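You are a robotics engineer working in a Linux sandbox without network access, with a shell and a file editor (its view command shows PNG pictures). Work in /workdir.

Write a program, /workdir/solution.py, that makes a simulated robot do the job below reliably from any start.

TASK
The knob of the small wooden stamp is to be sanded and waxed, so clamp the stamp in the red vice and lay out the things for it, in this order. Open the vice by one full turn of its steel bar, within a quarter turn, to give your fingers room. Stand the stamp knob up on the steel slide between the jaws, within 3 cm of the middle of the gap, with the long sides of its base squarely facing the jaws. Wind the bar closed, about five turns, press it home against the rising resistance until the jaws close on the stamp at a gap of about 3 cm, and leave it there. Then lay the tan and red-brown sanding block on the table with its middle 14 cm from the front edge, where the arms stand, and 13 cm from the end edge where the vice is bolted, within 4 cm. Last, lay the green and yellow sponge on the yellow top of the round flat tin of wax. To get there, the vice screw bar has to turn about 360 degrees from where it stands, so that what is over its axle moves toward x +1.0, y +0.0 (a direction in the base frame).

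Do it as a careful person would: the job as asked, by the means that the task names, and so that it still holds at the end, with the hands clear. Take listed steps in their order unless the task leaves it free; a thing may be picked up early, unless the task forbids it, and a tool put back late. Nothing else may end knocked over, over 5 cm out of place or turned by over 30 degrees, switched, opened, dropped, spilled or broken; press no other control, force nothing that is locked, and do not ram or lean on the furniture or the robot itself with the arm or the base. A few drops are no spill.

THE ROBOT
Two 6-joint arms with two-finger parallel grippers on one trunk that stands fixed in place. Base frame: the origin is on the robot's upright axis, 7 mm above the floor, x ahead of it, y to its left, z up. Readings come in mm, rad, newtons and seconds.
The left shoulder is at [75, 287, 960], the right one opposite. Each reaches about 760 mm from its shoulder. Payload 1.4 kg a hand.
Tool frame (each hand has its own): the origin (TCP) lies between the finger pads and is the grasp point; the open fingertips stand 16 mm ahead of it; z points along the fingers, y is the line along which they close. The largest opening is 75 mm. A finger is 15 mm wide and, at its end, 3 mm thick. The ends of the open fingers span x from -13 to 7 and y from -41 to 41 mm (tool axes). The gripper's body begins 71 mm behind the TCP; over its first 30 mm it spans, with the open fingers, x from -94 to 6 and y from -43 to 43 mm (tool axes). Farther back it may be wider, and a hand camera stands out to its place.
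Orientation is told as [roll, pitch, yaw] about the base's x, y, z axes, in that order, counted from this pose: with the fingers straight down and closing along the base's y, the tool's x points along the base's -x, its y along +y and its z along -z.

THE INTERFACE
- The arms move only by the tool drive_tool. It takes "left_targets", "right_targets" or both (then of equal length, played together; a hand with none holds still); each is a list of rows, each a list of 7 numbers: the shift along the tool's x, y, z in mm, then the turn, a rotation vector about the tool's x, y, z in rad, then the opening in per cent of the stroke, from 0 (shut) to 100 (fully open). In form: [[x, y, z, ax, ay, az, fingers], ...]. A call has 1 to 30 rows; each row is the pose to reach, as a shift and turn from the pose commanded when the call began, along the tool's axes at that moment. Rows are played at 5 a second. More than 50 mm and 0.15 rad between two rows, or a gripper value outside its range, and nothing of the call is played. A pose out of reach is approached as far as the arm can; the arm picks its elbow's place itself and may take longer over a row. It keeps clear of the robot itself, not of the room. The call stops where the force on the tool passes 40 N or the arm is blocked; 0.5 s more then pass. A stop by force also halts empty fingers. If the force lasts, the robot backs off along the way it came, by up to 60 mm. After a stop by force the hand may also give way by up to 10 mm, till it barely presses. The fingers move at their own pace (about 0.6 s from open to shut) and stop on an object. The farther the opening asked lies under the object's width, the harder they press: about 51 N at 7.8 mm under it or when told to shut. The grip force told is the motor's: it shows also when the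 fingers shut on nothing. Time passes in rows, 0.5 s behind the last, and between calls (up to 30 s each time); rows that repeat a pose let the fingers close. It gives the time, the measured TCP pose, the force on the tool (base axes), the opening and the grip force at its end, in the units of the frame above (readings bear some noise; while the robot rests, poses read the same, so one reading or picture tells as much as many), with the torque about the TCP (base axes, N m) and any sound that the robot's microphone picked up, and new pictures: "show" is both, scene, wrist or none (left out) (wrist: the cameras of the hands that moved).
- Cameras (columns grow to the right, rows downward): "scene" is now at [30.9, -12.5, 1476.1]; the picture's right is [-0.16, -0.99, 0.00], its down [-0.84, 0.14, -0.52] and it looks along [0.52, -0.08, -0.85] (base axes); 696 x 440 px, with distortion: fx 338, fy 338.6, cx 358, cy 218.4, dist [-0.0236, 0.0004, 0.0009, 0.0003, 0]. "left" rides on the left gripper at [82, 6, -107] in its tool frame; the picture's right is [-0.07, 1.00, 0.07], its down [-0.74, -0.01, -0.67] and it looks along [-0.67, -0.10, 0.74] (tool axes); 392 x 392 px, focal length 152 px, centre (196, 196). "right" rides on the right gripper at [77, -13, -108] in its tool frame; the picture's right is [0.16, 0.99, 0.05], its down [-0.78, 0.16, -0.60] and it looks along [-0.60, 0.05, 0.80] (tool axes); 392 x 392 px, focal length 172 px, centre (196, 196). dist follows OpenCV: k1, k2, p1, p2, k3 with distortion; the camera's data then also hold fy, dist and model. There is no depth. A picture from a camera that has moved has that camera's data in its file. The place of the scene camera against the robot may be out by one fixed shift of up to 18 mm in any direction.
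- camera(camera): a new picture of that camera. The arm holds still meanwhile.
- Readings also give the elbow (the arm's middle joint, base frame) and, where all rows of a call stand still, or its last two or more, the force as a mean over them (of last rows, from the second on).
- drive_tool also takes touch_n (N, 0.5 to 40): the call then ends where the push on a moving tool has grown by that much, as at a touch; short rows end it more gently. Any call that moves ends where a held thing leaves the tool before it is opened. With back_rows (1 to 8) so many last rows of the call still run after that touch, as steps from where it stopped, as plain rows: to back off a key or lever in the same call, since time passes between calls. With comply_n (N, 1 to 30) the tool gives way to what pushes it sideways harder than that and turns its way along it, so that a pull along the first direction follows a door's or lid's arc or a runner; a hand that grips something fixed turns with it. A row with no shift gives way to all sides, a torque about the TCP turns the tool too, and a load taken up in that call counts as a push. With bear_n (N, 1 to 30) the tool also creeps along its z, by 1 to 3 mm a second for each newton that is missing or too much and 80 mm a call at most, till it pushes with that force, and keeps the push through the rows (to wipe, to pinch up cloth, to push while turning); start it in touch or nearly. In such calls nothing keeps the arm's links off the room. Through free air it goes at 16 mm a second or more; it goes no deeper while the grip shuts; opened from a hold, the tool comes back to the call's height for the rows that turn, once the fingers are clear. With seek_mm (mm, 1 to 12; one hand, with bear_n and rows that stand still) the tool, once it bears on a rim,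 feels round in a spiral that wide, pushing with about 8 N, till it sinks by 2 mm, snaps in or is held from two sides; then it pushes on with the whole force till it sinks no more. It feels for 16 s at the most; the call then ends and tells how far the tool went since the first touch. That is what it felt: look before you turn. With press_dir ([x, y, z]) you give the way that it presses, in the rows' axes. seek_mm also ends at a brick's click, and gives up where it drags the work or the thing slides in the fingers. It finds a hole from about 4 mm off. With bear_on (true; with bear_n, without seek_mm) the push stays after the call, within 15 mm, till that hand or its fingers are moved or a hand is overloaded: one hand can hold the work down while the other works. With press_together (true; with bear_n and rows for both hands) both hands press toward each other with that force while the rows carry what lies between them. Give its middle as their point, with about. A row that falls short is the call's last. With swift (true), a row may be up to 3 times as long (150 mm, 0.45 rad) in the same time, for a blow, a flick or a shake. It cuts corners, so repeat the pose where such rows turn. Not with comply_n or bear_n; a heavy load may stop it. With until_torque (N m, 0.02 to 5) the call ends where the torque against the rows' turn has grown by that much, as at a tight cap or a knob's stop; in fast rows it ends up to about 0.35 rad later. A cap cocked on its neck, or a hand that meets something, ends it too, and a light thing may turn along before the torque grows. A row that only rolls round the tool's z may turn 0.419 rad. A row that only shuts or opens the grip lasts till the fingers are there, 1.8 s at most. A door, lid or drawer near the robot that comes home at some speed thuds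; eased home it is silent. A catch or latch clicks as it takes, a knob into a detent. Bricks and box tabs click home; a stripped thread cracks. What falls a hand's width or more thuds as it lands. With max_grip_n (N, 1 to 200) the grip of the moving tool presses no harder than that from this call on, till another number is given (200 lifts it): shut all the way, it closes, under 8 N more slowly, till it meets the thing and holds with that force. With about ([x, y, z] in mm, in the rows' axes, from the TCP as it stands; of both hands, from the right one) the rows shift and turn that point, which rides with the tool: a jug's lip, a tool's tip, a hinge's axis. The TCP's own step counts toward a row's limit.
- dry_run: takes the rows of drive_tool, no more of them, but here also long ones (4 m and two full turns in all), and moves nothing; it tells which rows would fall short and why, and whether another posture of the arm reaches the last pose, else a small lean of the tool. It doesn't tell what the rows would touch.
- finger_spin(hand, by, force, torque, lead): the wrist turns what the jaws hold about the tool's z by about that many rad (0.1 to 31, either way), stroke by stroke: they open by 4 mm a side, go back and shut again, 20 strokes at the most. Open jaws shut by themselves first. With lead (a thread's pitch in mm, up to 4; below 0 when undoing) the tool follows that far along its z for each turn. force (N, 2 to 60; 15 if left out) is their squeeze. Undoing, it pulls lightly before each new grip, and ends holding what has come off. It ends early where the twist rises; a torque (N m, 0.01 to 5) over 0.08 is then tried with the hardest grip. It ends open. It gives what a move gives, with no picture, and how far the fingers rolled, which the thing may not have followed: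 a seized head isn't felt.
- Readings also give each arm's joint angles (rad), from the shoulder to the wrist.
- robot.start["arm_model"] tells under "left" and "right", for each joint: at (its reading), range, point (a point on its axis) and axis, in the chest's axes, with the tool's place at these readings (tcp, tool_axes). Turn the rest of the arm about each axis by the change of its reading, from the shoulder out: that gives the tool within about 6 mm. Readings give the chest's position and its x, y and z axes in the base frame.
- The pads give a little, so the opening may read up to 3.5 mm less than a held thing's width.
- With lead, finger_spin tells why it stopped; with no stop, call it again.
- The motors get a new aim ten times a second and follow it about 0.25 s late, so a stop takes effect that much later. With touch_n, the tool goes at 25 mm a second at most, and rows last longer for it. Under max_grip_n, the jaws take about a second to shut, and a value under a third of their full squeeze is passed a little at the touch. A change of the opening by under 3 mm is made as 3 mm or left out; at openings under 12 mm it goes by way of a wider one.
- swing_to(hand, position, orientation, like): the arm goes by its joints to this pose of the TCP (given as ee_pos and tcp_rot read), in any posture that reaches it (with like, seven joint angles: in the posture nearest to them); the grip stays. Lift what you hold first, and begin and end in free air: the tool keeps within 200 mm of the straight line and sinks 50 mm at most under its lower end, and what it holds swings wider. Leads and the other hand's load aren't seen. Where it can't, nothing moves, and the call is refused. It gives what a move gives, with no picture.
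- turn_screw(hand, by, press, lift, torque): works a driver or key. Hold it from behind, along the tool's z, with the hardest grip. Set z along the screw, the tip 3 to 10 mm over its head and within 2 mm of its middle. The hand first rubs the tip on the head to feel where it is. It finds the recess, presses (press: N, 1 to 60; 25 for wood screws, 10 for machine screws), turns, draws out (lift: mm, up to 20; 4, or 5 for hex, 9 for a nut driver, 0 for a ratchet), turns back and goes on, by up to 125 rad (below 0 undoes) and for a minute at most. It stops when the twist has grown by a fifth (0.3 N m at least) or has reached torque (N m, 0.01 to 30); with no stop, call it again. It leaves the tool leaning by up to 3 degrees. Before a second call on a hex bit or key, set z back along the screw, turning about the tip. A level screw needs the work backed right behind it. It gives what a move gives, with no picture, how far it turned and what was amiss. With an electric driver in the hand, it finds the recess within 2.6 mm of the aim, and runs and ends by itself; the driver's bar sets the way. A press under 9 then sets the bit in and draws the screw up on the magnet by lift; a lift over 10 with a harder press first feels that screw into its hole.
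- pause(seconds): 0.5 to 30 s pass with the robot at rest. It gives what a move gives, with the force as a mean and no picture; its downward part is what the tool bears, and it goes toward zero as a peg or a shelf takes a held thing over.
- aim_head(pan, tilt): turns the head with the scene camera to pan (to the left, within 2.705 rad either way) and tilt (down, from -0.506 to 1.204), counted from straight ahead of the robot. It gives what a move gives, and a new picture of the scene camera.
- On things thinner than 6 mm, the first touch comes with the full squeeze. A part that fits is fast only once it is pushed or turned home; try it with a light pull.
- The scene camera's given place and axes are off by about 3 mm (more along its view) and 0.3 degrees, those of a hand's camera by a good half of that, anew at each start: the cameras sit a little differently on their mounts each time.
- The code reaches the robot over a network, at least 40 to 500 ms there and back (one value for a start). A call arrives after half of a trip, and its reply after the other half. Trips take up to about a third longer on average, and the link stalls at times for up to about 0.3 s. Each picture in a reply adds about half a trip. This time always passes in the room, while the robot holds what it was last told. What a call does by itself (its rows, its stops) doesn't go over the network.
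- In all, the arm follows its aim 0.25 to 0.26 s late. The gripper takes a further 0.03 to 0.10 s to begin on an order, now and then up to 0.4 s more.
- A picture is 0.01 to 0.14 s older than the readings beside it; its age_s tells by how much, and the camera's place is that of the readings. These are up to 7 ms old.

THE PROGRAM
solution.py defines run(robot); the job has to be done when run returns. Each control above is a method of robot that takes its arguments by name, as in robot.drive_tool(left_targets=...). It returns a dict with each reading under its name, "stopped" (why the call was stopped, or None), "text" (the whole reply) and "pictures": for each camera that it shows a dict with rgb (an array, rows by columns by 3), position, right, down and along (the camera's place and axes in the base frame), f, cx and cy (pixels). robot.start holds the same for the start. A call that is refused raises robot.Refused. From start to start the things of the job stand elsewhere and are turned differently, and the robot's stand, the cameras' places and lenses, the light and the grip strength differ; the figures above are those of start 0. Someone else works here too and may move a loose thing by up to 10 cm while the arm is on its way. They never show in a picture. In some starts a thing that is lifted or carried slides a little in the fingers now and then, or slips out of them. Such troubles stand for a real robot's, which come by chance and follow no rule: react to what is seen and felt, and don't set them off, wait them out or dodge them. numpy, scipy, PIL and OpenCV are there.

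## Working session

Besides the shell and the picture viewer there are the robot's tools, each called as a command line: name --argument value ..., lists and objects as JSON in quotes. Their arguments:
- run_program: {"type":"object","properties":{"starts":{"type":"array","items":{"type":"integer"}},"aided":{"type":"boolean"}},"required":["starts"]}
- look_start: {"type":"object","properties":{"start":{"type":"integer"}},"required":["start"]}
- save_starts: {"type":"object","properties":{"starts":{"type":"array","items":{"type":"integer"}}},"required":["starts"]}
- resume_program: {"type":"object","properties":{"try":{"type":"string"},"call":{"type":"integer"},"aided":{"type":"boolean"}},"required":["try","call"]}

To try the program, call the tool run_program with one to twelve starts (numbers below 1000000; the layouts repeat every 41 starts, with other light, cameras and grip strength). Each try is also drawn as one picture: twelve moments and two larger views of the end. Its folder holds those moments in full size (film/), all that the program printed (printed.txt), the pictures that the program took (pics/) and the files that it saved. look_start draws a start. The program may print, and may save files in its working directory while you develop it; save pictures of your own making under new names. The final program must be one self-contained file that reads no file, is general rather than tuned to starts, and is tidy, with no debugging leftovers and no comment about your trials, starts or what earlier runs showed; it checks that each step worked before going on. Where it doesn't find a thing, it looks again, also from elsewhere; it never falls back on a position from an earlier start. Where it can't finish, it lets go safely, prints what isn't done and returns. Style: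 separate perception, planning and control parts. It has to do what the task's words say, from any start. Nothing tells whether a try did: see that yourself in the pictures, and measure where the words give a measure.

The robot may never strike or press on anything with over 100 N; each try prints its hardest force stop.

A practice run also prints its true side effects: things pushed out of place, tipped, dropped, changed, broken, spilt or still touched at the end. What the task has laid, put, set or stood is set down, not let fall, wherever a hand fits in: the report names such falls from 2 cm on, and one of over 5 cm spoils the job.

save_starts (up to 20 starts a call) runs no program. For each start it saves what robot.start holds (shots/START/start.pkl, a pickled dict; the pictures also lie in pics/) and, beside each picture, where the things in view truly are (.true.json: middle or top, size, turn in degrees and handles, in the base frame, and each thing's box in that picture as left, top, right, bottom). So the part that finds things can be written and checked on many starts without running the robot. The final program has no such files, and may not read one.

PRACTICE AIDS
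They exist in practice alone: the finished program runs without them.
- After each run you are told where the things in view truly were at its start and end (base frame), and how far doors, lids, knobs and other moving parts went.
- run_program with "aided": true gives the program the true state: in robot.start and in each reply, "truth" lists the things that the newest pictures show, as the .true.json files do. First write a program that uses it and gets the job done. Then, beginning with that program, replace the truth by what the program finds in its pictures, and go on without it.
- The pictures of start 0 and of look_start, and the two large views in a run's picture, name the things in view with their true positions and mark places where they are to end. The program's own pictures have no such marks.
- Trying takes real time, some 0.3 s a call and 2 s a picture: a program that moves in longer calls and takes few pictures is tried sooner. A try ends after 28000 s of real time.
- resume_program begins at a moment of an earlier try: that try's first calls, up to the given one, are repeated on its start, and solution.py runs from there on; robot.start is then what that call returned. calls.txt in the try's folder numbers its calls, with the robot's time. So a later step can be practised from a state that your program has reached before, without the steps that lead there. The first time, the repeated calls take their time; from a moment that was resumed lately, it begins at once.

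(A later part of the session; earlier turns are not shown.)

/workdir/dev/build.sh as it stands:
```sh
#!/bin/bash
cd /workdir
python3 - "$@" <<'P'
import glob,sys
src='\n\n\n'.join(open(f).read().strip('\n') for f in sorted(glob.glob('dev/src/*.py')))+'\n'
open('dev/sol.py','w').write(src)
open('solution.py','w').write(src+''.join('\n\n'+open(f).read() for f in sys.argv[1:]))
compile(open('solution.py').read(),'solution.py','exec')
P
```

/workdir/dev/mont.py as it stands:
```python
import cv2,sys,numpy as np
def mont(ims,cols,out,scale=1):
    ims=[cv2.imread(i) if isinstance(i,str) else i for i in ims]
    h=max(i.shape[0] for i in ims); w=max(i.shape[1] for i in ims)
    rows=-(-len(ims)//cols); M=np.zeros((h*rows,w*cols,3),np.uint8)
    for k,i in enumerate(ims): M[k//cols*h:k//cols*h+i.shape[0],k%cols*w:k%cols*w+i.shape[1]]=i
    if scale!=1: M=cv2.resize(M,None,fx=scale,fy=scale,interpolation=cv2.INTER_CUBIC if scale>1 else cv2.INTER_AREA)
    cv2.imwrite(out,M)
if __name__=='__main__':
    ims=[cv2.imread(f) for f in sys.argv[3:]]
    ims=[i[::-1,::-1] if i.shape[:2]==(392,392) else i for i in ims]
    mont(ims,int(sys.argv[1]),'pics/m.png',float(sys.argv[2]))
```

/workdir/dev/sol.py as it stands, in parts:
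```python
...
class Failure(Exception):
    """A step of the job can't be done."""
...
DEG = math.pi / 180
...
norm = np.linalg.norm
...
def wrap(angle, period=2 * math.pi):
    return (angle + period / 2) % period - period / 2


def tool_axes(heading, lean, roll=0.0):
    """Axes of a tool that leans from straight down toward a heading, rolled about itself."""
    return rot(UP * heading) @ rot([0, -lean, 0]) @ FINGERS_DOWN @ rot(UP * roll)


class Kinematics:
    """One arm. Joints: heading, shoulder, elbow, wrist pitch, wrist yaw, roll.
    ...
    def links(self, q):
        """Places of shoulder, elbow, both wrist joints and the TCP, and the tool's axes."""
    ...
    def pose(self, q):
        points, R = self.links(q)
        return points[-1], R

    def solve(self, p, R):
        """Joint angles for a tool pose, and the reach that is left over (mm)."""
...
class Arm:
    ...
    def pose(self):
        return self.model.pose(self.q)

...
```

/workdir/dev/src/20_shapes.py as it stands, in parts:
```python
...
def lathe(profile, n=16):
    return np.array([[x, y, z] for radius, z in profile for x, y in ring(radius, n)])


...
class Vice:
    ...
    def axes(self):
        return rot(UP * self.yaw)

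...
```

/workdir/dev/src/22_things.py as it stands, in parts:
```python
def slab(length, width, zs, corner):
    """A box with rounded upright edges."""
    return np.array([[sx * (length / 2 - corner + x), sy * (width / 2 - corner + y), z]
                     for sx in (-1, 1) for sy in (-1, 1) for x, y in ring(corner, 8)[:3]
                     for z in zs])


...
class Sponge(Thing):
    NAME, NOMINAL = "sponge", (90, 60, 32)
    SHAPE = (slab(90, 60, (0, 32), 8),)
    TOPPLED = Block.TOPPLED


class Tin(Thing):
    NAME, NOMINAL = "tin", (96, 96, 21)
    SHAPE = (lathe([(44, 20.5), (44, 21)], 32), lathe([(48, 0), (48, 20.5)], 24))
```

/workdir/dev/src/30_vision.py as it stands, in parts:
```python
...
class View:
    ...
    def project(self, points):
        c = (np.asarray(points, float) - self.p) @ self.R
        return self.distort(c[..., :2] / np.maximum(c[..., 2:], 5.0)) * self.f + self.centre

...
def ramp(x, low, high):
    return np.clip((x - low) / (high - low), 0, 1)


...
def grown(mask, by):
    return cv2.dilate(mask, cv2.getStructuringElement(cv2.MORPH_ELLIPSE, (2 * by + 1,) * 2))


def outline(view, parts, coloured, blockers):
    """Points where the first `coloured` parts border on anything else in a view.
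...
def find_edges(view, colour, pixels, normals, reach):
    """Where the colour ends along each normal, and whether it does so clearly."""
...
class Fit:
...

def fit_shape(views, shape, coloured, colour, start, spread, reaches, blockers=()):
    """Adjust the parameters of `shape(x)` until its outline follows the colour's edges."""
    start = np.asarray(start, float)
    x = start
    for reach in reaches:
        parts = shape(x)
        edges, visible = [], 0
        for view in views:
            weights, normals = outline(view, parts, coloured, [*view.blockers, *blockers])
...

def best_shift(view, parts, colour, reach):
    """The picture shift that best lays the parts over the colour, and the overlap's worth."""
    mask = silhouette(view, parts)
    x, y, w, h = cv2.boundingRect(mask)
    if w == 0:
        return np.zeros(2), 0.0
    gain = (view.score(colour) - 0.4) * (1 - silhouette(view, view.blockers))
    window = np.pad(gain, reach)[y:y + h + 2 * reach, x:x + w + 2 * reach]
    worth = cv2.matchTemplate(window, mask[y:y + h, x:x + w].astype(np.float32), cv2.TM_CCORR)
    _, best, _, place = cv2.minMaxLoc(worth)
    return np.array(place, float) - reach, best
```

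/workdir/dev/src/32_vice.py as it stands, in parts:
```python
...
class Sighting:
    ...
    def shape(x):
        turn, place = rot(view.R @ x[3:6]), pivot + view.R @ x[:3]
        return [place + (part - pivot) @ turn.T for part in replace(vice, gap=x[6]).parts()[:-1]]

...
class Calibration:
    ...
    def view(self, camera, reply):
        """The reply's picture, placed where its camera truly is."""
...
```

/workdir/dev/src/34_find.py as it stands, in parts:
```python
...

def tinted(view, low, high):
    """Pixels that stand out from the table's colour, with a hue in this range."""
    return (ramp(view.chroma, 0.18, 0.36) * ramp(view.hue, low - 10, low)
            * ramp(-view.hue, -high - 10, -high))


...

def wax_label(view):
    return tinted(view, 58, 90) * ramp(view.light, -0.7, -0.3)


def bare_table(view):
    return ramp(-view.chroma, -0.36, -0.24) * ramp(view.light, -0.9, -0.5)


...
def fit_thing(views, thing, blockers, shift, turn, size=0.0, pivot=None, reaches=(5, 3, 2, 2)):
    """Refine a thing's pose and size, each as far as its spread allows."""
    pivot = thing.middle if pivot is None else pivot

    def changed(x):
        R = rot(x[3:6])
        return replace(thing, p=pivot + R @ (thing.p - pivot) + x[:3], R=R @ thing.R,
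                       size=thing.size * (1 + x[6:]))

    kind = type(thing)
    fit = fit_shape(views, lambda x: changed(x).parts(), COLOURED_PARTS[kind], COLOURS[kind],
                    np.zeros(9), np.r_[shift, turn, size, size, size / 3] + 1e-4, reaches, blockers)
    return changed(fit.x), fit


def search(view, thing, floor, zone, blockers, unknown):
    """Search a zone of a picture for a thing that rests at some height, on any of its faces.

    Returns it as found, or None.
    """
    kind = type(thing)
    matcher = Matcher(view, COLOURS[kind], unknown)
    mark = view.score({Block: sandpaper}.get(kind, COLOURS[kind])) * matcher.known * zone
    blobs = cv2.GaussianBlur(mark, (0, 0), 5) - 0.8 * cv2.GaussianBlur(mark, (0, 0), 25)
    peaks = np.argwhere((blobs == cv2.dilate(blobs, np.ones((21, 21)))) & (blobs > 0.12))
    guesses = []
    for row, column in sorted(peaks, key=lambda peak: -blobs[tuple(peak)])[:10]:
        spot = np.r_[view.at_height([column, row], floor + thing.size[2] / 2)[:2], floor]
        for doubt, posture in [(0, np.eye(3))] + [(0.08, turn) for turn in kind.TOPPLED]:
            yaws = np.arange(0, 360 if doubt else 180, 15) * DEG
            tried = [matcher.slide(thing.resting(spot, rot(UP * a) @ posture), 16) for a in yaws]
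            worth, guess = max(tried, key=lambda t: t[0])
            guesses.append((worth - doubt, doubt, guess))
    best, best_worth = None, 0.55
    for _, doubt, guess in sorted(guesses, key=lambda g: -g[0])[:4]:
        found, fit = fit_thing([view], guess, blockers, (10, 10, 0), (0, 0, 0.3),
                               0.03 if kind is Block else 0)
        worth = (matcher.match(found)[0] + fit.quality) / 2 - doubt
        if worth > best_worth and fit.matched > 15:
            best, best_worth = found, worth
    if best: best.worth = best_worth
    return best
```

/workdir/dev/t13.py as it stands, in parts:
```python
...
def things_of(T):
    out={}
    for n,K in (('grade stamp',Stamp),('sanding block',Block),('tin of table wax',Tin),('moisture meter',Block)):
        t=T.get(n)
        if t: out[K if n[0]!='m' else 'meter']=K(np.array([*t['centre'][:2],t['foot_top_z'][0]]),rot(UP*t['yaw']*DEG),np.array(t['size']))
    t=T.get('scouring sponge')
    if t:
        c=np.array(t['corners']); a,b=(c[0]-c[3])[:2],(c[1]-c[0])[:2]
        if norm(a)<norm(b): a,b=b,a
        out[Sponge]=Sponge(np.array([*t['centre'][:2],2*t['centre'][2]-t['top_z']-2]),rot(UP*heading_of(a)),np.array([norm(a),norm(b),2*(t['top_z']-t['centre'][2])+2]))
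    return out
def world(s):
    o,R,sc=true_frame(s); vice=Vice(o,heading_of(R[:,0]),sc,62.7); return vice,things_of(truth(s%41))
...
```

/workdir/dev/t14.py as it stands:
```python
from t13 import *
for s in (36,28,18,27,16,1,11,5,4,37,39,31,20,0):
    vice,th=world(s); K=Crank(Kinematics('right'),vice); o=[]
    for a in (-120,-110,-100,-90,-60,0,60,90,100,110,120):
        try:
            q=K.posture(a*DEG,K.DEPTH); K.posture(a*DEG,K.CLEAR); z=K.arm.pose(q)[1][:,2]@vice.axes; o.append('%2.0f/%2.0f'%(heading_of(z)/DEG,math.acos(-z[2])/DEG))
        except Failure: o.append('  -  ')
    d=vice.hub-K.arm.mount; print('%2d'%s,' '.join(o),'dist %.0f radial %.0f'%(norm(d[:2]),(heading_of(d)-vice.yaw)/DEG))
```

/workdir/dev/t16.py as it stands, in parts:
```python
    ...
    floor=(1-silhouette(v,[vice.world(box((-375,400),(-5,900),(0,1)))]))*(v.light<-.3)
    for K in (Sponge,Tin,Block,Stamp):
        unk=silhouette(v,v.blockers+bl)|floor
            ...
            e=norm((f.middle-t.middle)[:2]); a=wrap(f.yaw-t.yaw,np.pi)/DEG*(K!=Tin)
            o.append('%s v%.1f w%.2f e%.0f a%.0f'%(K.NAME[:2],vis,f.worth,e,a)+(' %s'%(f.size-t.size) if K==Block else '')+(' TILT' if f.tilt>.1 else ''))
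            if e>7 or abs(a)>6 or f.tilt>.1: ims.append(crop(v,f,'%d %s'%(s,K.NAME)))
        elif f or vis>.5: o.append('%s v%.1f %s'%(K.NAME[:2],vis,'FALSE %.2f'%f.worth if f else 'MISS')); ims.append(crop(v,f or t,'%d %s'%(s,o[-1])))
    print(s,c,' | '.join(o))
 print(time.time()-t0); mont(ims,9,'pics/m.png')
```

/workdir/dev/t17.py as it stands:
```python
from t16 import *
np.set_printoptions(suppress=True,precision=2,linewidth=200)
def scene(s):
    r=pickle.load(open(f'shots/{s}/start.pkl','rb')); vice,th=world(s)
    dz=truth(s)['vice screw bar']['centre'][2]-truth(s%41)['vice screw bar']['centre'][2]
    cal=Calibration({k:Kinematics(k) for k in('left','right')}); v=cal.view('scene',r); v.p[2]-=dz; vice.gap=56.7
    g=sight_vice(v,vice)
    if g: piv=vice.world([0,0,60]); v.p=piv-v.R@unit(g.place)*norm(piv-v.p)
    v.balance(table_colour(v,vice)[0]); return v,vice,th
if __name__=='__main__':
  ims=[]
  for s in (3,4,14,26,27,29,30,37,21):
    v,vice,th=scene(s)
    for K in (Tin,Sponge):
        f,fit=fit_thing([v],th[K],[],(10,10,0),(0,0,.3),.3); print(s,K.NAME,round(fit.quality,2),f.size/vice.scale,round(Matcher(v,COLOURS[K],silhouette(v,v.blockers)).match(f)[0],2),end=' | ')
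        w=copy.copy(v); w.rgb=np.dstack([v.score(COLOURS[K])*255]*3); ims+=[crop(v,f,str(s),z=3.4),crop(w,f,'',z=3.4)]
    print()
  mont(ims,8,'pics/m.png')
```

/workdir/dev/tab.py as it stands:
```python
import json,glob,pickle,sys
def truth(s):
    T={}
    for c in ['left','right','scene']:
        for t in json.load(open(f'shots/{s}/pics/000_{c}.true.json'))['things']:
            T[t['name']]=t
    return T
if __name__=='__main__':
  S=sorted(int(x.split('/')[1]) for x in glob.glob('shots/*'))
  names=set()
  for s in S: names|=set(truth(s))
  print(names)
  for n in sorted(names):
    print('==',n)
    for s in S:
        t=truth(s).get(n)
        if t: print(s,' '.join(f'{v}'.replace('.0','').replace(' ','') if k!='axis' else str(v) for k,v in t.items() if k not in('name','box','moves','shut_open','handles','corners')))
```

View /workdir/pics/m.png

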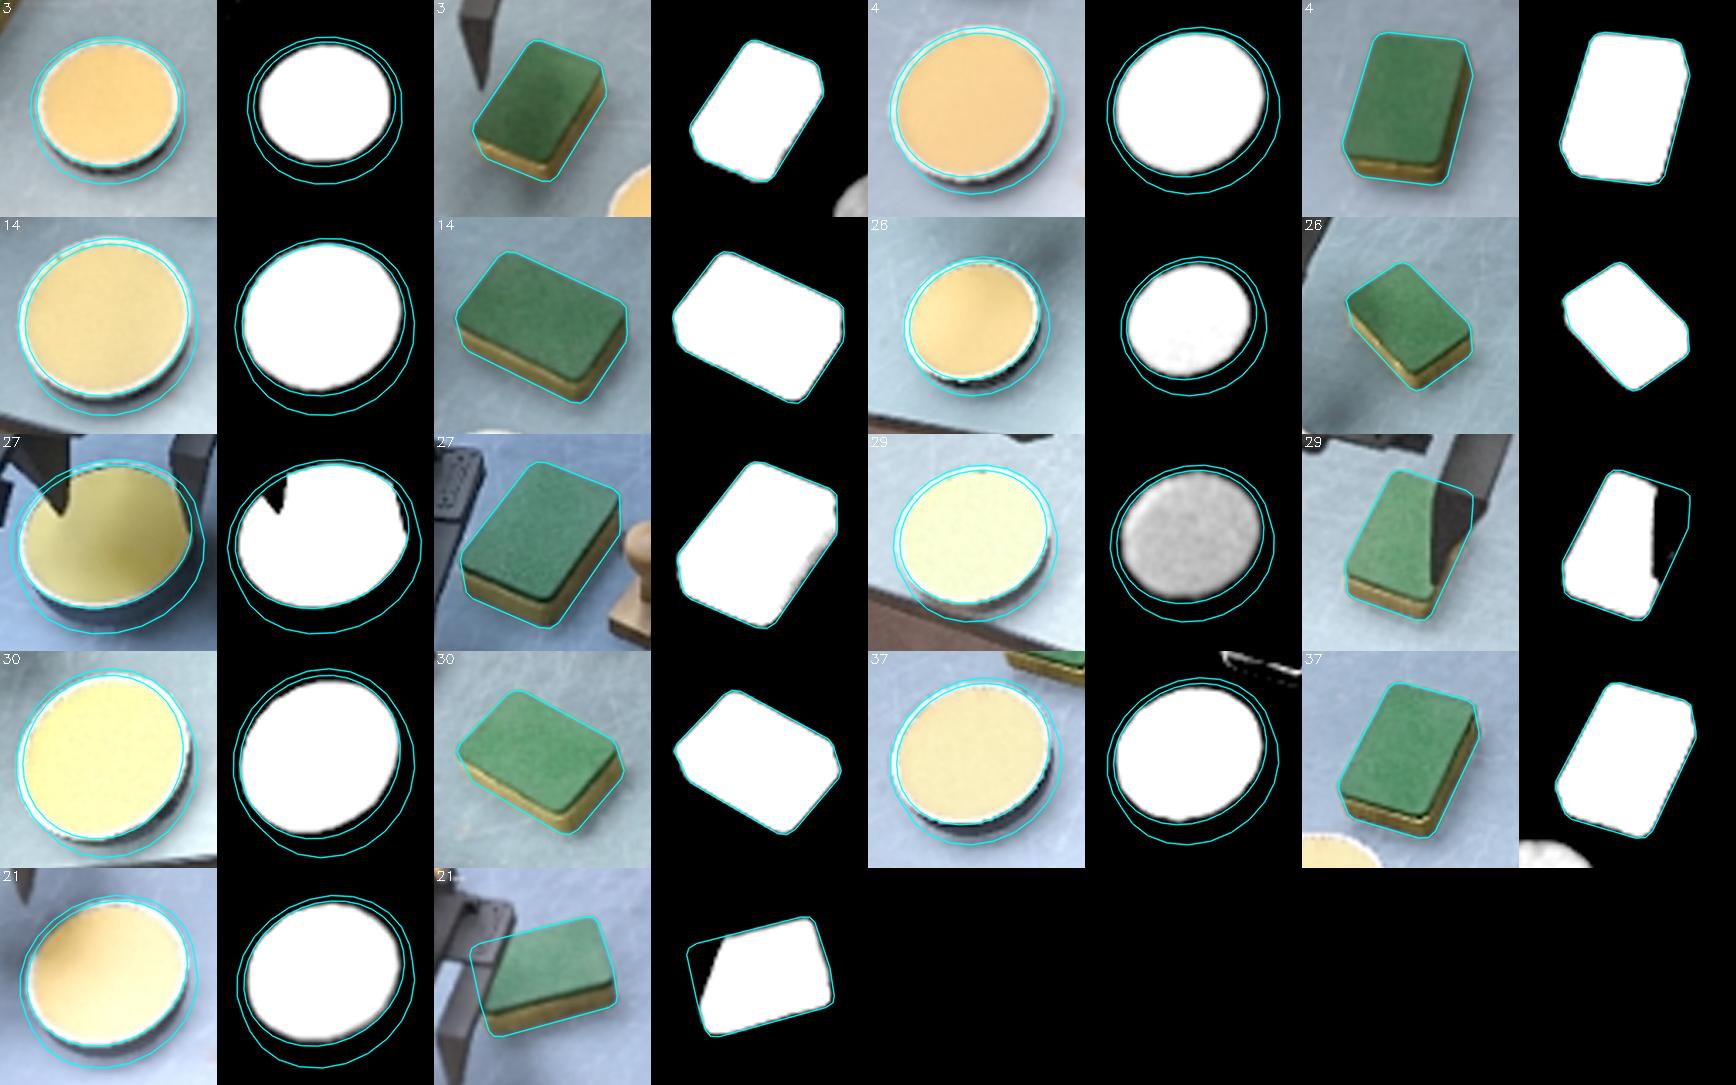

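```bash
cd /workdir && python3 - <<'E'
s=open('dev/src/22_things.py').read()
s=s.replace('''"sponge", (90, 60, 32)
    SHAPE = (slab(90, 60, (0, 32), 8),)''','''"sponge", (95, 65, 32)
    SHAPE = (slab(95, 65, (0, 32), 9),)''')
s=s.replace("SHAPE = (lathe([(44, 20.5), (44, 21)], 32), lathe([(48, 0), (48, 20.5)], 24))","SHAPE = (lathe([(47.5, 20.5), (47.5, 21)], 32), lathe([(47, 0), (47, 20)], 24))")
open('dev/src/22_things.py','w').write(s)
s=open('dev/src/34_find.py').read()
s=s.replace('''def tinted(view, low, high):''','''def tinted(view, low, high, chroma=0.36):''').replace("ramp(view.chroma, 0.18, 0.36) * ramp(view.hue, low","ramp(view.chroma, chroma / 2, chroma) * ramp(view.hue, low")
s=s.replace("tinted(view, 58, 90) * ramp","tinted(view, 56, 100, 0.26) * ramp").replace("0.03 if kind is Block else 0)","0.03 if kind is Block else 0.004)")
open('dev/src/34_find.py','w').write(s)
s=open('dev/t13.py').read()
s=s.replace("np.array([norm(a),norm(b),2*(t['top_z']-t['centre'][2])+2])","np.array([norm(a)+5,norm(b)+5,2*(t['top_z']-t['centre'][2])+2])")
open('dev/t13.py','w').write(s)
s=open('dev/t16.py').read()
s=s.replace("(Sponge,Tin,Block,Stamp)","(Tin,Sponge,Block,Stamp)").replace("            o.append('%s v%.1f w","            if e>6 or abs(a)>6 or f.worth<.78: o.append('%s v%.1f w").replace("print(s,c,' | '.join(o))","if o: print(s,' | '.join(o))")
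open('dev/t16.py','w').write(s)
E
dev/build.sh; python3 dev/t16.py
```

```text
0 ti v0.8 w0.65 e3 a-0
3 st v1.0 w0.88 e3 a-7
5 ti v0.6 w0.74 e2 a-0
6 ti v1.0 w0.68 e5 a-0
10 ti v0.7 w0.78 e3 a-0
14 ti v1.0 w0.87 e8 a-0
17 st v1.0 w0.71 e3 a2
18 sp v0.2 w0.73 e2 a1
20 ti v1.0 MISS
21 ti v1.0 w0.63 e2 a-0
24 ti v1.0 w0.73 e3 a0
25 st v1.0 w0.69 e8 a-2
27 ti v0.8 w0.85 e9 a0
29 ti v1.0 w0.58 e6 a-0 | sp v0.6 w0.77 e3 a-1
30 ti v1.0 w0.77 e4 a-0
31 st v1.0 w0.79 e3 a-9
34 ti v0.2 w0.68 e6 a0
35 ti v1.0 w0.72 e3 a-0
37 ti v1.0 w0.75 e1 a-0 | st v0.8 w0.61 e5 a-17
38 ti v1.0 w0.70 e1 a-0
39 st v1.0 w0.78 e2 a1
40 ti v1.0 MISS | sp v0.8 w0.93 e8 a0
0.6782176494598389
```

```bash
cd /workdir && python3 - <<'E'
s=open('dev/src/34_find.py').read()
s=s.replace('''def wax_label(view):
    return tinted(view, 56, 100, 0.26) * ramp(view.light, -0.7, -0.3)
''','''def wax_lid(view):
    """The tin's yellow top, with the shiny rim round it."""
    yellow = np.float32(tinted(view, 56, 100, 0.26) * ramp(view.light, -0.7, -0.3))
    shine = view.light - cv2.erode(view.light, np.ones((5, 5)))
    return np.maximum(yellow, grown(yellow, 3) * ramp(shine, 0.05, 0.2) * (view.light > 0.15))
''').replace("wax_label","wax_lid")
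open('dev/src/34_find.py','w').write(s)
E
dev/build.sh; python3 dev/t16.py; sed -i 's/(3,4,14,26,27,29,30,37,21)/(0,6,20,21,29,38,40,35,14,27,1,4)/; s/for K in (Tin,Sponge)/for K in (Tin,)/; s/(0,0,.3),.3)/(0,0,.3),.004)/' dev/t17.py; python3 dev/t17.py
```

```text
0 ti v0.8 w0.56 e4 a-0
3 ti v1.0 w0.59 e1 a0 | st v1.0 w0.88 e3 a-7
4 ti v1.0 MISS
5 ti v0.6 w0.56 e2 a-0
6 ti v1.0 w0.64 e5 a-0
8 ti v1.0 w0.73 e2 a-0
14 ti v1.0 MISS
17 ti v1.0 MISS | st v1.0 w0.71 e3 a2
18 sp v0.2 w0.73 e2 a1
20 ti v1.0 MISS
21 ti v1.0 w0.62 e2 a-0
24 ti v1.0 w0.65 e3 a0
25 st v1.0 w0.69 e8 a-2
26 ti v1.0 MISS
27 ti v0.8 w0.81 e9 a0
29 ti v1.0 MISS | sp v0.6 w0.77 e3 a-1
30 ti v1.0 MISS
31 st v1.0 w0.79 e3 a-9
32 ti v1.0 w0.65 e2 a-0
35 ti v1.0 w0.64 e3 a-0
37 ti v1.0 w0.56 e1 a0 | st v0.8 w0.61 e5 a-17
38 ti v1.0 MISS
39 st v1.0 w0.78 e2 a1
40 ti v1.0 MISS | sp v0.8 w0.93 e8 a0
1.201585292816162
0 tin 0.43 [96.4  96.4  21.18] 0.8 | 
6 tin 0.26 [96.09 96.09 20.59] 0.75 | 
20 tin 0.65 [96.35 96.35 20.72] 0.78 | 
21 tin 0.43 [95.88 95.93 21.09] 0.8 | 
29 tin 0.05 [96.37 96.4  20.68] 0.82 | 
38 tin 0.0 [96.   96.   21.27] 0.85 | 
40 tin 0.02 [96.36 96.36 20.99] 0.43 | 
35 tin 0.03 [96.47 96.47 21.2 ] 0.87 | 
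14 tin 0.0 [95.82 95.82 21.49] 0.51 | 
27 tin 0.74 [96.08 96.06 21.13] 0.79 | 
1 tin 0.97 [96.24 96.22 20.95] 0.89 | 
4 tin 0.05 [96.55 96.55 20.99] 0.69 | 
```

View /workdir/pics/m.png

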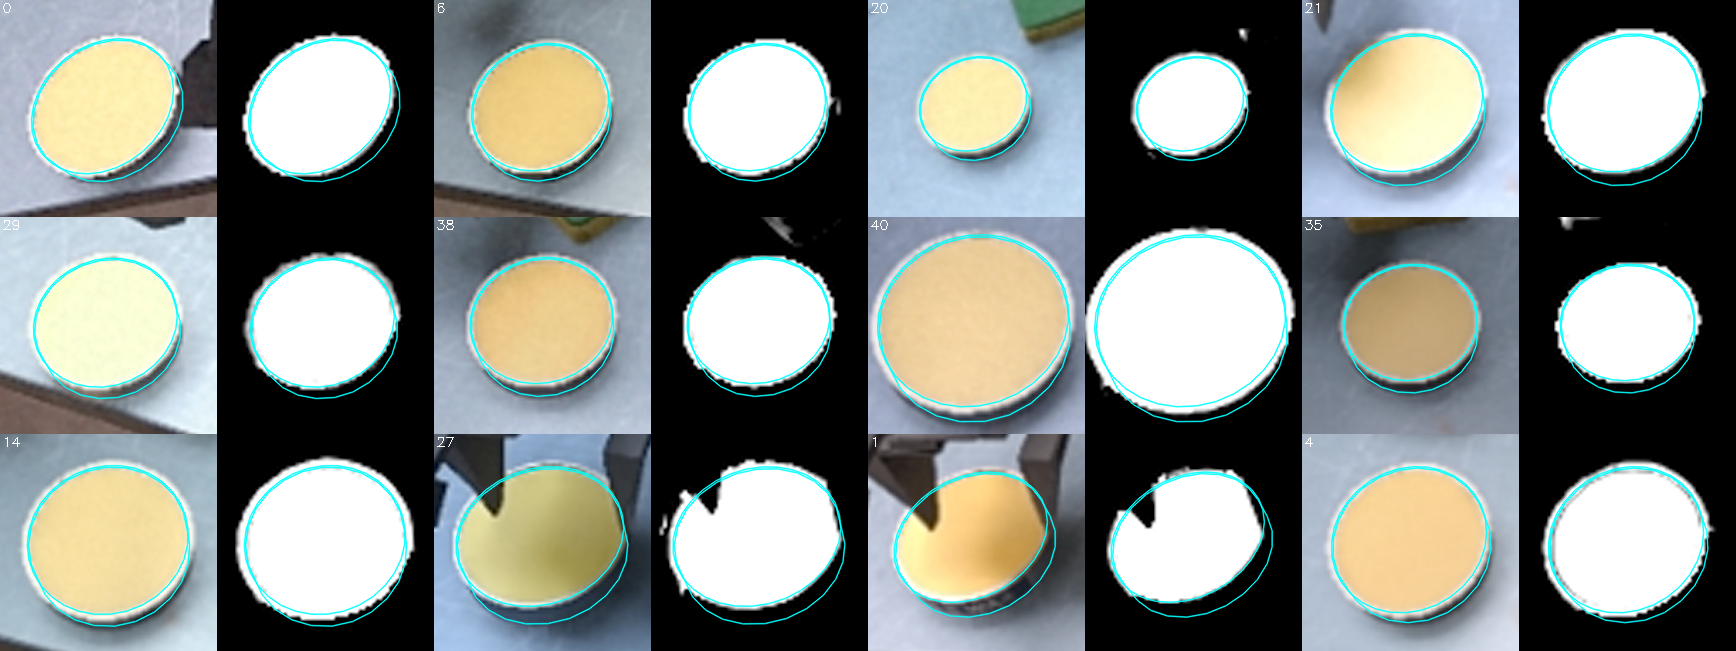

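```bash
cd /workdir && python3 - <<'E'
s=open('dev/src/34_find.py').read()
a=s.index('def wax_lid'); b=s.index('def bare_table')
s=s[:a]+'''def wax_lid(view):
    return tinted(view, 54, 104, 0.24) * ramp(view.light, -0.7, -0.3)


'''+s[b:]
s=s.replace("0.03 if kind is Block else 0.004)","0.03 if kind is Block else 0.002)").replace("+ 1e-4, reaches, blockers)","+ 1e-4, reaches, blockers,\n                    bleed=0.4)")
open('dev/src/34_find.py','w').write(s)
s=open('dev/src/22_things.py').read()
s=s.replace('''"tin", (96, 96, 21)''','''"tin", (102, 102, 24)''').replace("lathe([(47.5, 20.5), (47.5, 21)], 32), lathe([(47, 0), (47, 20)], 24)","lathe([(47.5, 23.5), (47.5, 24)], 32), lathe([(51, 0), (51, 23)], 24)")
open('dev/src/22_things.py','w').write(s)
s=open('dev/t13.py').read()
s=s.replace("np.array(t['size']))","np.array(t['size'])*([102/96,102/96,24/21] if K is Tin else 1))")
open('dev/t13.py','w').write(s)
s=open('dev/src/30_vision.py').read()
a=s.index('def fit_shape'); b=s.index('def best_shift')
s=s[:a]+'''def fit_shape(views, shape, coloured, colour, start, spread, reaches, blockers=(), bleed=1e-3):
    """Adjust the parameters of `shape(x)` until its outline follows the colour's edges.

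    `spread` tells how far each may be from its start, and `bleed` by how many pixels
    the colour may reach over the outline all round.
    """
    start, spread = np.r_[start, 0.0], np.r_[spread, bleed]
    x = start
    for reach in reaches:
        parts = shape(x[:-1])
        edges, visible = [], 0
        for view in views:
            weights, normals = outline(view, parts, coloured, [*view.blockers, *blockers])
            if len(weights):
                pixels = view.project(weights @ np.vstack(parts))
                found, clear = find_edges(view, colour, pixels, normals, reach)
                edges.append((view, weights[clear], found[clear], normals[clear]))
                visible += len(weights)
        if visible < 8:
            return Fit(x[:-1])

        def misfit(y):
            corners = np.vstack(shape(y[:-1]))
            off = [((v.project(w @ corners) - e) * n).sum(1) for v, w, e, n in edges]
            return np.concatenate(off) + y[-1]

        for _ in range(4):
            off = misfit(x)
            J = np.stack([(misfit(x + d) - off) * 1e3 for d in np.diag(spread) * 1e-3], 1)
            trust = 1 / (1 + (off / (reach / 3)) ** 2)
            normal = J.T * trust @ J + np.eye(len(x))
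            x = x - spread * np.linalg.solve(normal, J.T @ (trust * off) + (x - start) / spread)
    matched = int((np.abs(misfit(x)) < 1.0).sum())
    covariance = np.linalg.inv(normal) * np.outer(spread, spread)
    return Fit(x[:-1], covariance[:-1, :-1], matched, matched / visible)


'''+s[b:]
open('dev/src/30_vision.py','w').write(s)
E
dev/build.sh; python3 dev/t16.py
```

```text
1 ti v0.7 w0.94 e8 a0
4 ti v1.0 w0.94 e6 a-0
10 sa v0.8 w0.87 e6 a0 [-7. -2.  2.]
11 sa v0.4 w0.77 e1 a-0 [-5. -1. -0.]
14 ti v1.0 w0.85 e8 a-0
17 st v1.0 w0.69 e3 a-0
18 sp v0.2 w0.73 e2 a1 | st v1.0 w0.85 e0 a7
25 st v1.0 w0.74 e7 a-1
27 ti v0.8 w0.90 e10 a0
29 ti v1.0 w0.95 e6 a-0 | sp v0.6 w0.77 e4 a-1
31 st v1.0 w0.82 e3 a-7
34 ti v0.3 w0.74 e7 a0
37 st v0.8 w0.64 e4 a-15
40 ti v1.0 w0.82 e7 a-0 | sp v0.8 w0.93 e8 a0
42 ti v0.7 w0.94 e6 a0
0.7918999195098877
```

```bash
cd /workdir && cat > dev/src/52_crank.py <<'E'
# ======================================================================================
# Planning: pushing the bar round with the shut fingers
# ======================================================================================

class Crank:
    """Fingertip poses about the vice's screw, told by angle, radius and depth.

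    The depth is how far the fingertips reach past the middle of the bar. The hand
    lies on its side, so that the fingers' steep backs do the pushing. It works in
    strokes of up to half a turn, on the half of the circle that faces the robot.
    """

    TIP = np.array([-3.0, 0.0, 16.0])
    RADIUS, DEPTH, CLEAR = 56.0, 16.0, -34.0
    STEEPEST = 58 * DEG     # between the fingers and the bar's plane
    FARTHEST = 106 * DEG    # from the front, either way
    RUN_UP, TRAIL = 36 * DEG, 12 * DEG      # behind the bar, at a stroke's start and end

    def __init__(self, arm, vice):
        self.arm, self.vice = arm, vice

    def posture(self, angle, depth):
        """The posture that points as nearly along the screw as the arm's range allows."""
        vice, arm = self.vice, self.arm
        crossing = vice.hub + vice.spoke(angle) * self.RADIUS * vice.scale

        def solve(slant, lean, deep):
            R = tool_axes(vice.yaw + slant, lean, math.pi / 2)
            return arm.solve(crossing + vice.axes[:, 1] * deep - R @ self.TIP, R)

        def strain(x):
            q, spare = solve(*x, self.DEPTH)
            excess = np.r_[(14 - spare) / 1.5, (abs(q[4]) - 60 * DEG) / (7 * DEG),
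                           (arm.LOW + 0.3 - q) / 0.04, (q - arm.HIGH + 0.3) / 0.04]
            wish = (x - [self.STEEPEST, 84 * DEG]) / [12 * DEG, 18 * DEG]
            return np.r_[wish, np.maximum(excess, 0)]

        slant, lean = least_squares(strain, [40 * DEG, 80 * DEG], xtol=1e-3).x
        q, spare = solve(slant, lean, depth)
        if spare < 3 or slant < 12 * DEG:
            raise Failure("the bar is out of the arm's reach")
        return q

    def place(self, q):
        """Angle, radius and depth of the fingertips in a posture."""
        p, R = self.arm.pose(q)
        u, depth, w = (p + R @ self.TIP - self.vice.hub) @ self.vice.axes
        return math.atan2(w, -u), math.hypot(u, w) / self.vice.scale, depth

    def stroke(self, sense, turn):
        """For the next stroke: the angle of the end to push, and the fingers' first and last."""
        spoke = wrap(self.vice.bar - sense * 8 * DEG, math.pi) + sense * 8 * DEG
        angles = spoke + sense * np.array([-self.RUN_UP, turn - self.TRAIL])
        return spoke, *np.clip(angles, -self.FARTHEST, self.FARTHEST)
E
dev/build.sh; sed -i "s#o.append('%2.0f/%2.0f'%(heading_of(z)/DEG,math.acos(-z\[2\])/DEG))#o.append('%2.0f/%2.0f/%2.0f/%-3.0f'%(heading_of(z)/DEG,math.acos(-z[2])/DEG,K.posture(a*DEG,K.CLEAR)[4]/DEG,K.arm.solve(*K.arm.pose(q))[1]))#; s/(-120,-110,-100,-90,-60,0,60,90,100,110,120)/(-106,-90,-60,-30,0,30,60,90,106)/" dev/t14.py; time python3 dev/t14.py
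```

```text
36 27/79/31/14  34/79/39/14  45/81/52/14  53/83/62/14  56/83/65/17  56/83/65/14  49/81/57/14  40/85/47/14  34/85/40/14  dist 715 radial 8
28 41/80/44/14  47/81/51/14  57/83/62/14  58/84/63/37  58/84/64/50  58/84/63/45  58/84/63/25  52/82/56/14  47/85/51/14  dist 690 radial 12
18 37/79/43/14  43/80/50/14  53/82/62/14  56/83/65/29  56/83/65/41  56/83/65/37  56/83/65/17  48/81/56/14  42/80/49/14  dist 691 radial 9
27 39/80/46/14  45/81/53/14  55/82/64/14  56/83/66/36  56/83/66/48  56/83/66/42  56/83/65/21  48/81/57/14  44/86/52/14  dist 688 radial 8
16   -     -   52/75/66/30  52/74/66/51  52/74/66/59  52/74/66/50  52/75/66/29    -     -   dist 652 radial 0
 1 53/82/61/14  56/83/65/18  56/83/66/49  56/83/66/74  56/83/66/86  56/83/66/80  56/83/66/59  56/83/65/29  56/83/64/14  dist 652 radial 9
11 58/84/46/70  58/84/46/85  58/84/45/114 58/84/45/139 58/84/44/151 58/84/45/147 58/84/45/127 58/84/46/98  58/84/46/83  dist 631 radial 30
 5 58/84/53/71  58/84/53/85  58/84/52/115 58/84/52/141 58/84/52/156 58/84/52/153 58/84/52/134 58/84/53/106 58/84/53/90  dist 610 radial 24
 4 59/64/62/152 60/64/61/156 61/66/61/164 62/67/60/169 62/68/60/173 62/67/60/175 61/66/61/171 60/64/61/163 59/64/62/157 dist 336 radial -11
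37 59/64/62/140 60/64/62/145 61/65/61/153 62/67/60/160 62/67/60/164 62/67/60/166 61/65/61/162 60/64/62/153 59/64/62/147 dist 350 radial -12
39 61/74/62/276 61/73/62/289 60/70/59/323 66/74/68/331 62/74/65/357 62/77/66/357 59/79/64/346 58/81/64/322 58/81/63/307 dist 387 radial 27
31 55/64/64/122 56/64/64/131 56/64/64/149 57/63/63/162 57/63/63/167 57/63/63/162 56/64/64/149 56/64/64/133 55/64/64/124 dist 437 radial -6
20 57/63/63/182 57/63/63/189 58/63/62/203 59/63/62/214 59/63/62/218 59/63/62/215 58/63/62/205 57/63/63/191 57/63/63/184 dist 359 radial -5
 0 56/83/66/43  56/83/66/56  55/83/66/83  55/86/67/105 55/86/67/123 55/82/67/128 55/83/66/115 56/83/66/90  56/83/66/75  dist 583 radial 10
real	0m1.261s
user	0m1.382s
sys	0m0.028s
```

```bash
cd /workdir && python3 - <<'E'
s=open('dev/src/52_crank.py').read()
s=s.replace('''        slant, lean = least_squares(strain, [40 * DEG, 80 * DEG], xtol=1e-3).x
''','''        start = min(itertools.product(np.arange(10, 60, 6) * DEG, (70 * DEG, 82 * DEG)),
                    key=lambda x: norm(strain(np.array(x))))
        slant, lean = least_squares(strain, start, x_scale=0.03, xtol=1e-4).x
''').replace("[12 * DEG, 18 * DEG]","[12 * DEG, 12 * DEG]").replace("(x - [self.STEEPEST, 84 * DEG]) / [12 * DEG, 12 * DEG]","(x - [self.STEEPEST, 84 * DEG]) / (12 * DEG)")
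open('dev/src/52_crank.py','w').write(s)
E
dev/build.sh; python3 dev/t14.py | egrep '^(36|16| 4|39|31| 0)'
```

```text
36 27/80/31/14  34/80/39/14  45/82/53/14  53/83/62/14  56/84/65/18  56/83/65/14  50/85/58/14  40/85/47/14  34/85/40/14  dist 715 radial 8
16   -     -   49/81/67/43  49/81/68/68  49/81/68/79  49/81/68/72  49/81/67/50  50/81/67/20    -   dist 652 radial 0
 4 64/68/64/120 66/70/63/115 68/73/62/111 67/75/61/122 66/75/61/139 66/73/61/144 66/72/62/136 66/70/63/127 64/68/64/129 dist 336 radial -11
39 63/76/65/268 64/75/66/280 65/74/66/307 65/74/66/334 63/75/66/354 62/77/66/357 60/79/65/345 59/81/64/320 59/82/64/305 dist 387 radial 27
31 49/70/68/156 50/69/68/160 53/67/67/168 55/66/66/173 56/66/66/175 55/66/66/174 53/67/67/172 50/69/68/168 49/70/68/165 dist 437 radial -6
 0 56/83/66/42  56/83/66/55  55/83/66/82  55/83/67/108 55/83/67/126 55/83/67/128 55/83/66/115 56/83/66/90  56/83/66/75  dist 583 radial 10
```

```bash
cd /workdir && cat > dev/t18.py <<'E'
from t13 import *
for s,a in ((16,-90),(4,0),(39,-30)):
    vice,th=world(s); K=Crank(Kinematics('right'),vice)
    q=K.posture(a*DEG,K.DEPTH); p,R=K.arm.pose(q); print(q/DEG,K.arm.solve(p,R)[1],K.arm.solve(p-50*vice.axes[:,1],R)[1], K.arm.links(q)[0][2:])
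E
python3 dev/t18.py
```

```text
[-12.3  87.8  40.5 -20.3  62.4  73.9] 13.992745243285754 -0.6863054674862497 [[ 561.4 -409.5  865.6]
 [ 630.2 -424.5  842.8]
 [ 699.  -268.6  818.9]]
[-88.6  59.9  99.8  70.8  65.6 -53. ] 138.5581387091151 96.85795922309927 [[  69.6 -689.7  883.7]
 [  68.2 -632.7  836.5]
 [ 202.8 -534.8  792.7]]
[-35.4  40.  152.5 -70.9  57.5  62.6] 333.846867194899 325.23962443262735 [[ 219.3 -413.1  910. ]
 [ 270.7 -449.6  871.3]
 [ 394.6 -339.8  824.4]]
```

```bash
cd /workdir && ls dev dev/src runs && cat dev/build.sh && wc -l dev/src/*
```

```text
dev:
C.pkl
C2.pkl
arm0.py
build.sh
cam.py
e1.py
e2.py
e3.py
e4.py
e5.py
e6.py
e7.py
h.py
kin.py
mont.py
sol.py
solid.py
src
t1.py
t10.py
t11.py
t12.py
t13.py
t14.py
t15.py
t16.py
t17.py
t18.py
t2.py
t3.py
t4.py
t5.py
t6.py
t7.py
t8.py
t9.py
tab.py
tab.txt
tab2.py
vice.json
vice1.json
vm.py

dev/src:
10_geometry.py
20_shapes.py
22_things.py
30_vision.py
32_vice.py
34_find.py
50_space.py
52_crank.py
54_grasps.py
70_arm.py

runs:
002_start1
005_start0
006_start0
007_start2
007_start36
007_start39
008_start2
009_start0
010_start0
011_start19
011_start36
012_start0
013_start0
014_start0
014_start36
#!/bin/bash
cd /workdir
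python3 - "$@" <<'P'
import glob,sys
src='\n\n\n'.join(open(f).read().strip('\n') for f in sorted(glob.glob('dev/src/*.py')))+'\n'
open('dev/sol.py','w').write(src)
open('solution.py','w').write(src+''.join('\n\n'+open(f).read() for f in sys.argv[1:]))
compile(open('solution.py').read(),'solution.py','exec')
P
  124 dev/src/10_geometry.py
  105 dev/src/20_shapes.py
   73 dev/src/22_things.py
  210 dev/src/30_vision.py
  196 dev/src/32_vice.py
  152 dev/src/34_find.py
  125 dev/src/50_space.py
   56 dev/src/52_crank.py
  137 dev/src/54_grasps.py
   94 dev/src/70_arm.py
 1272 total
```

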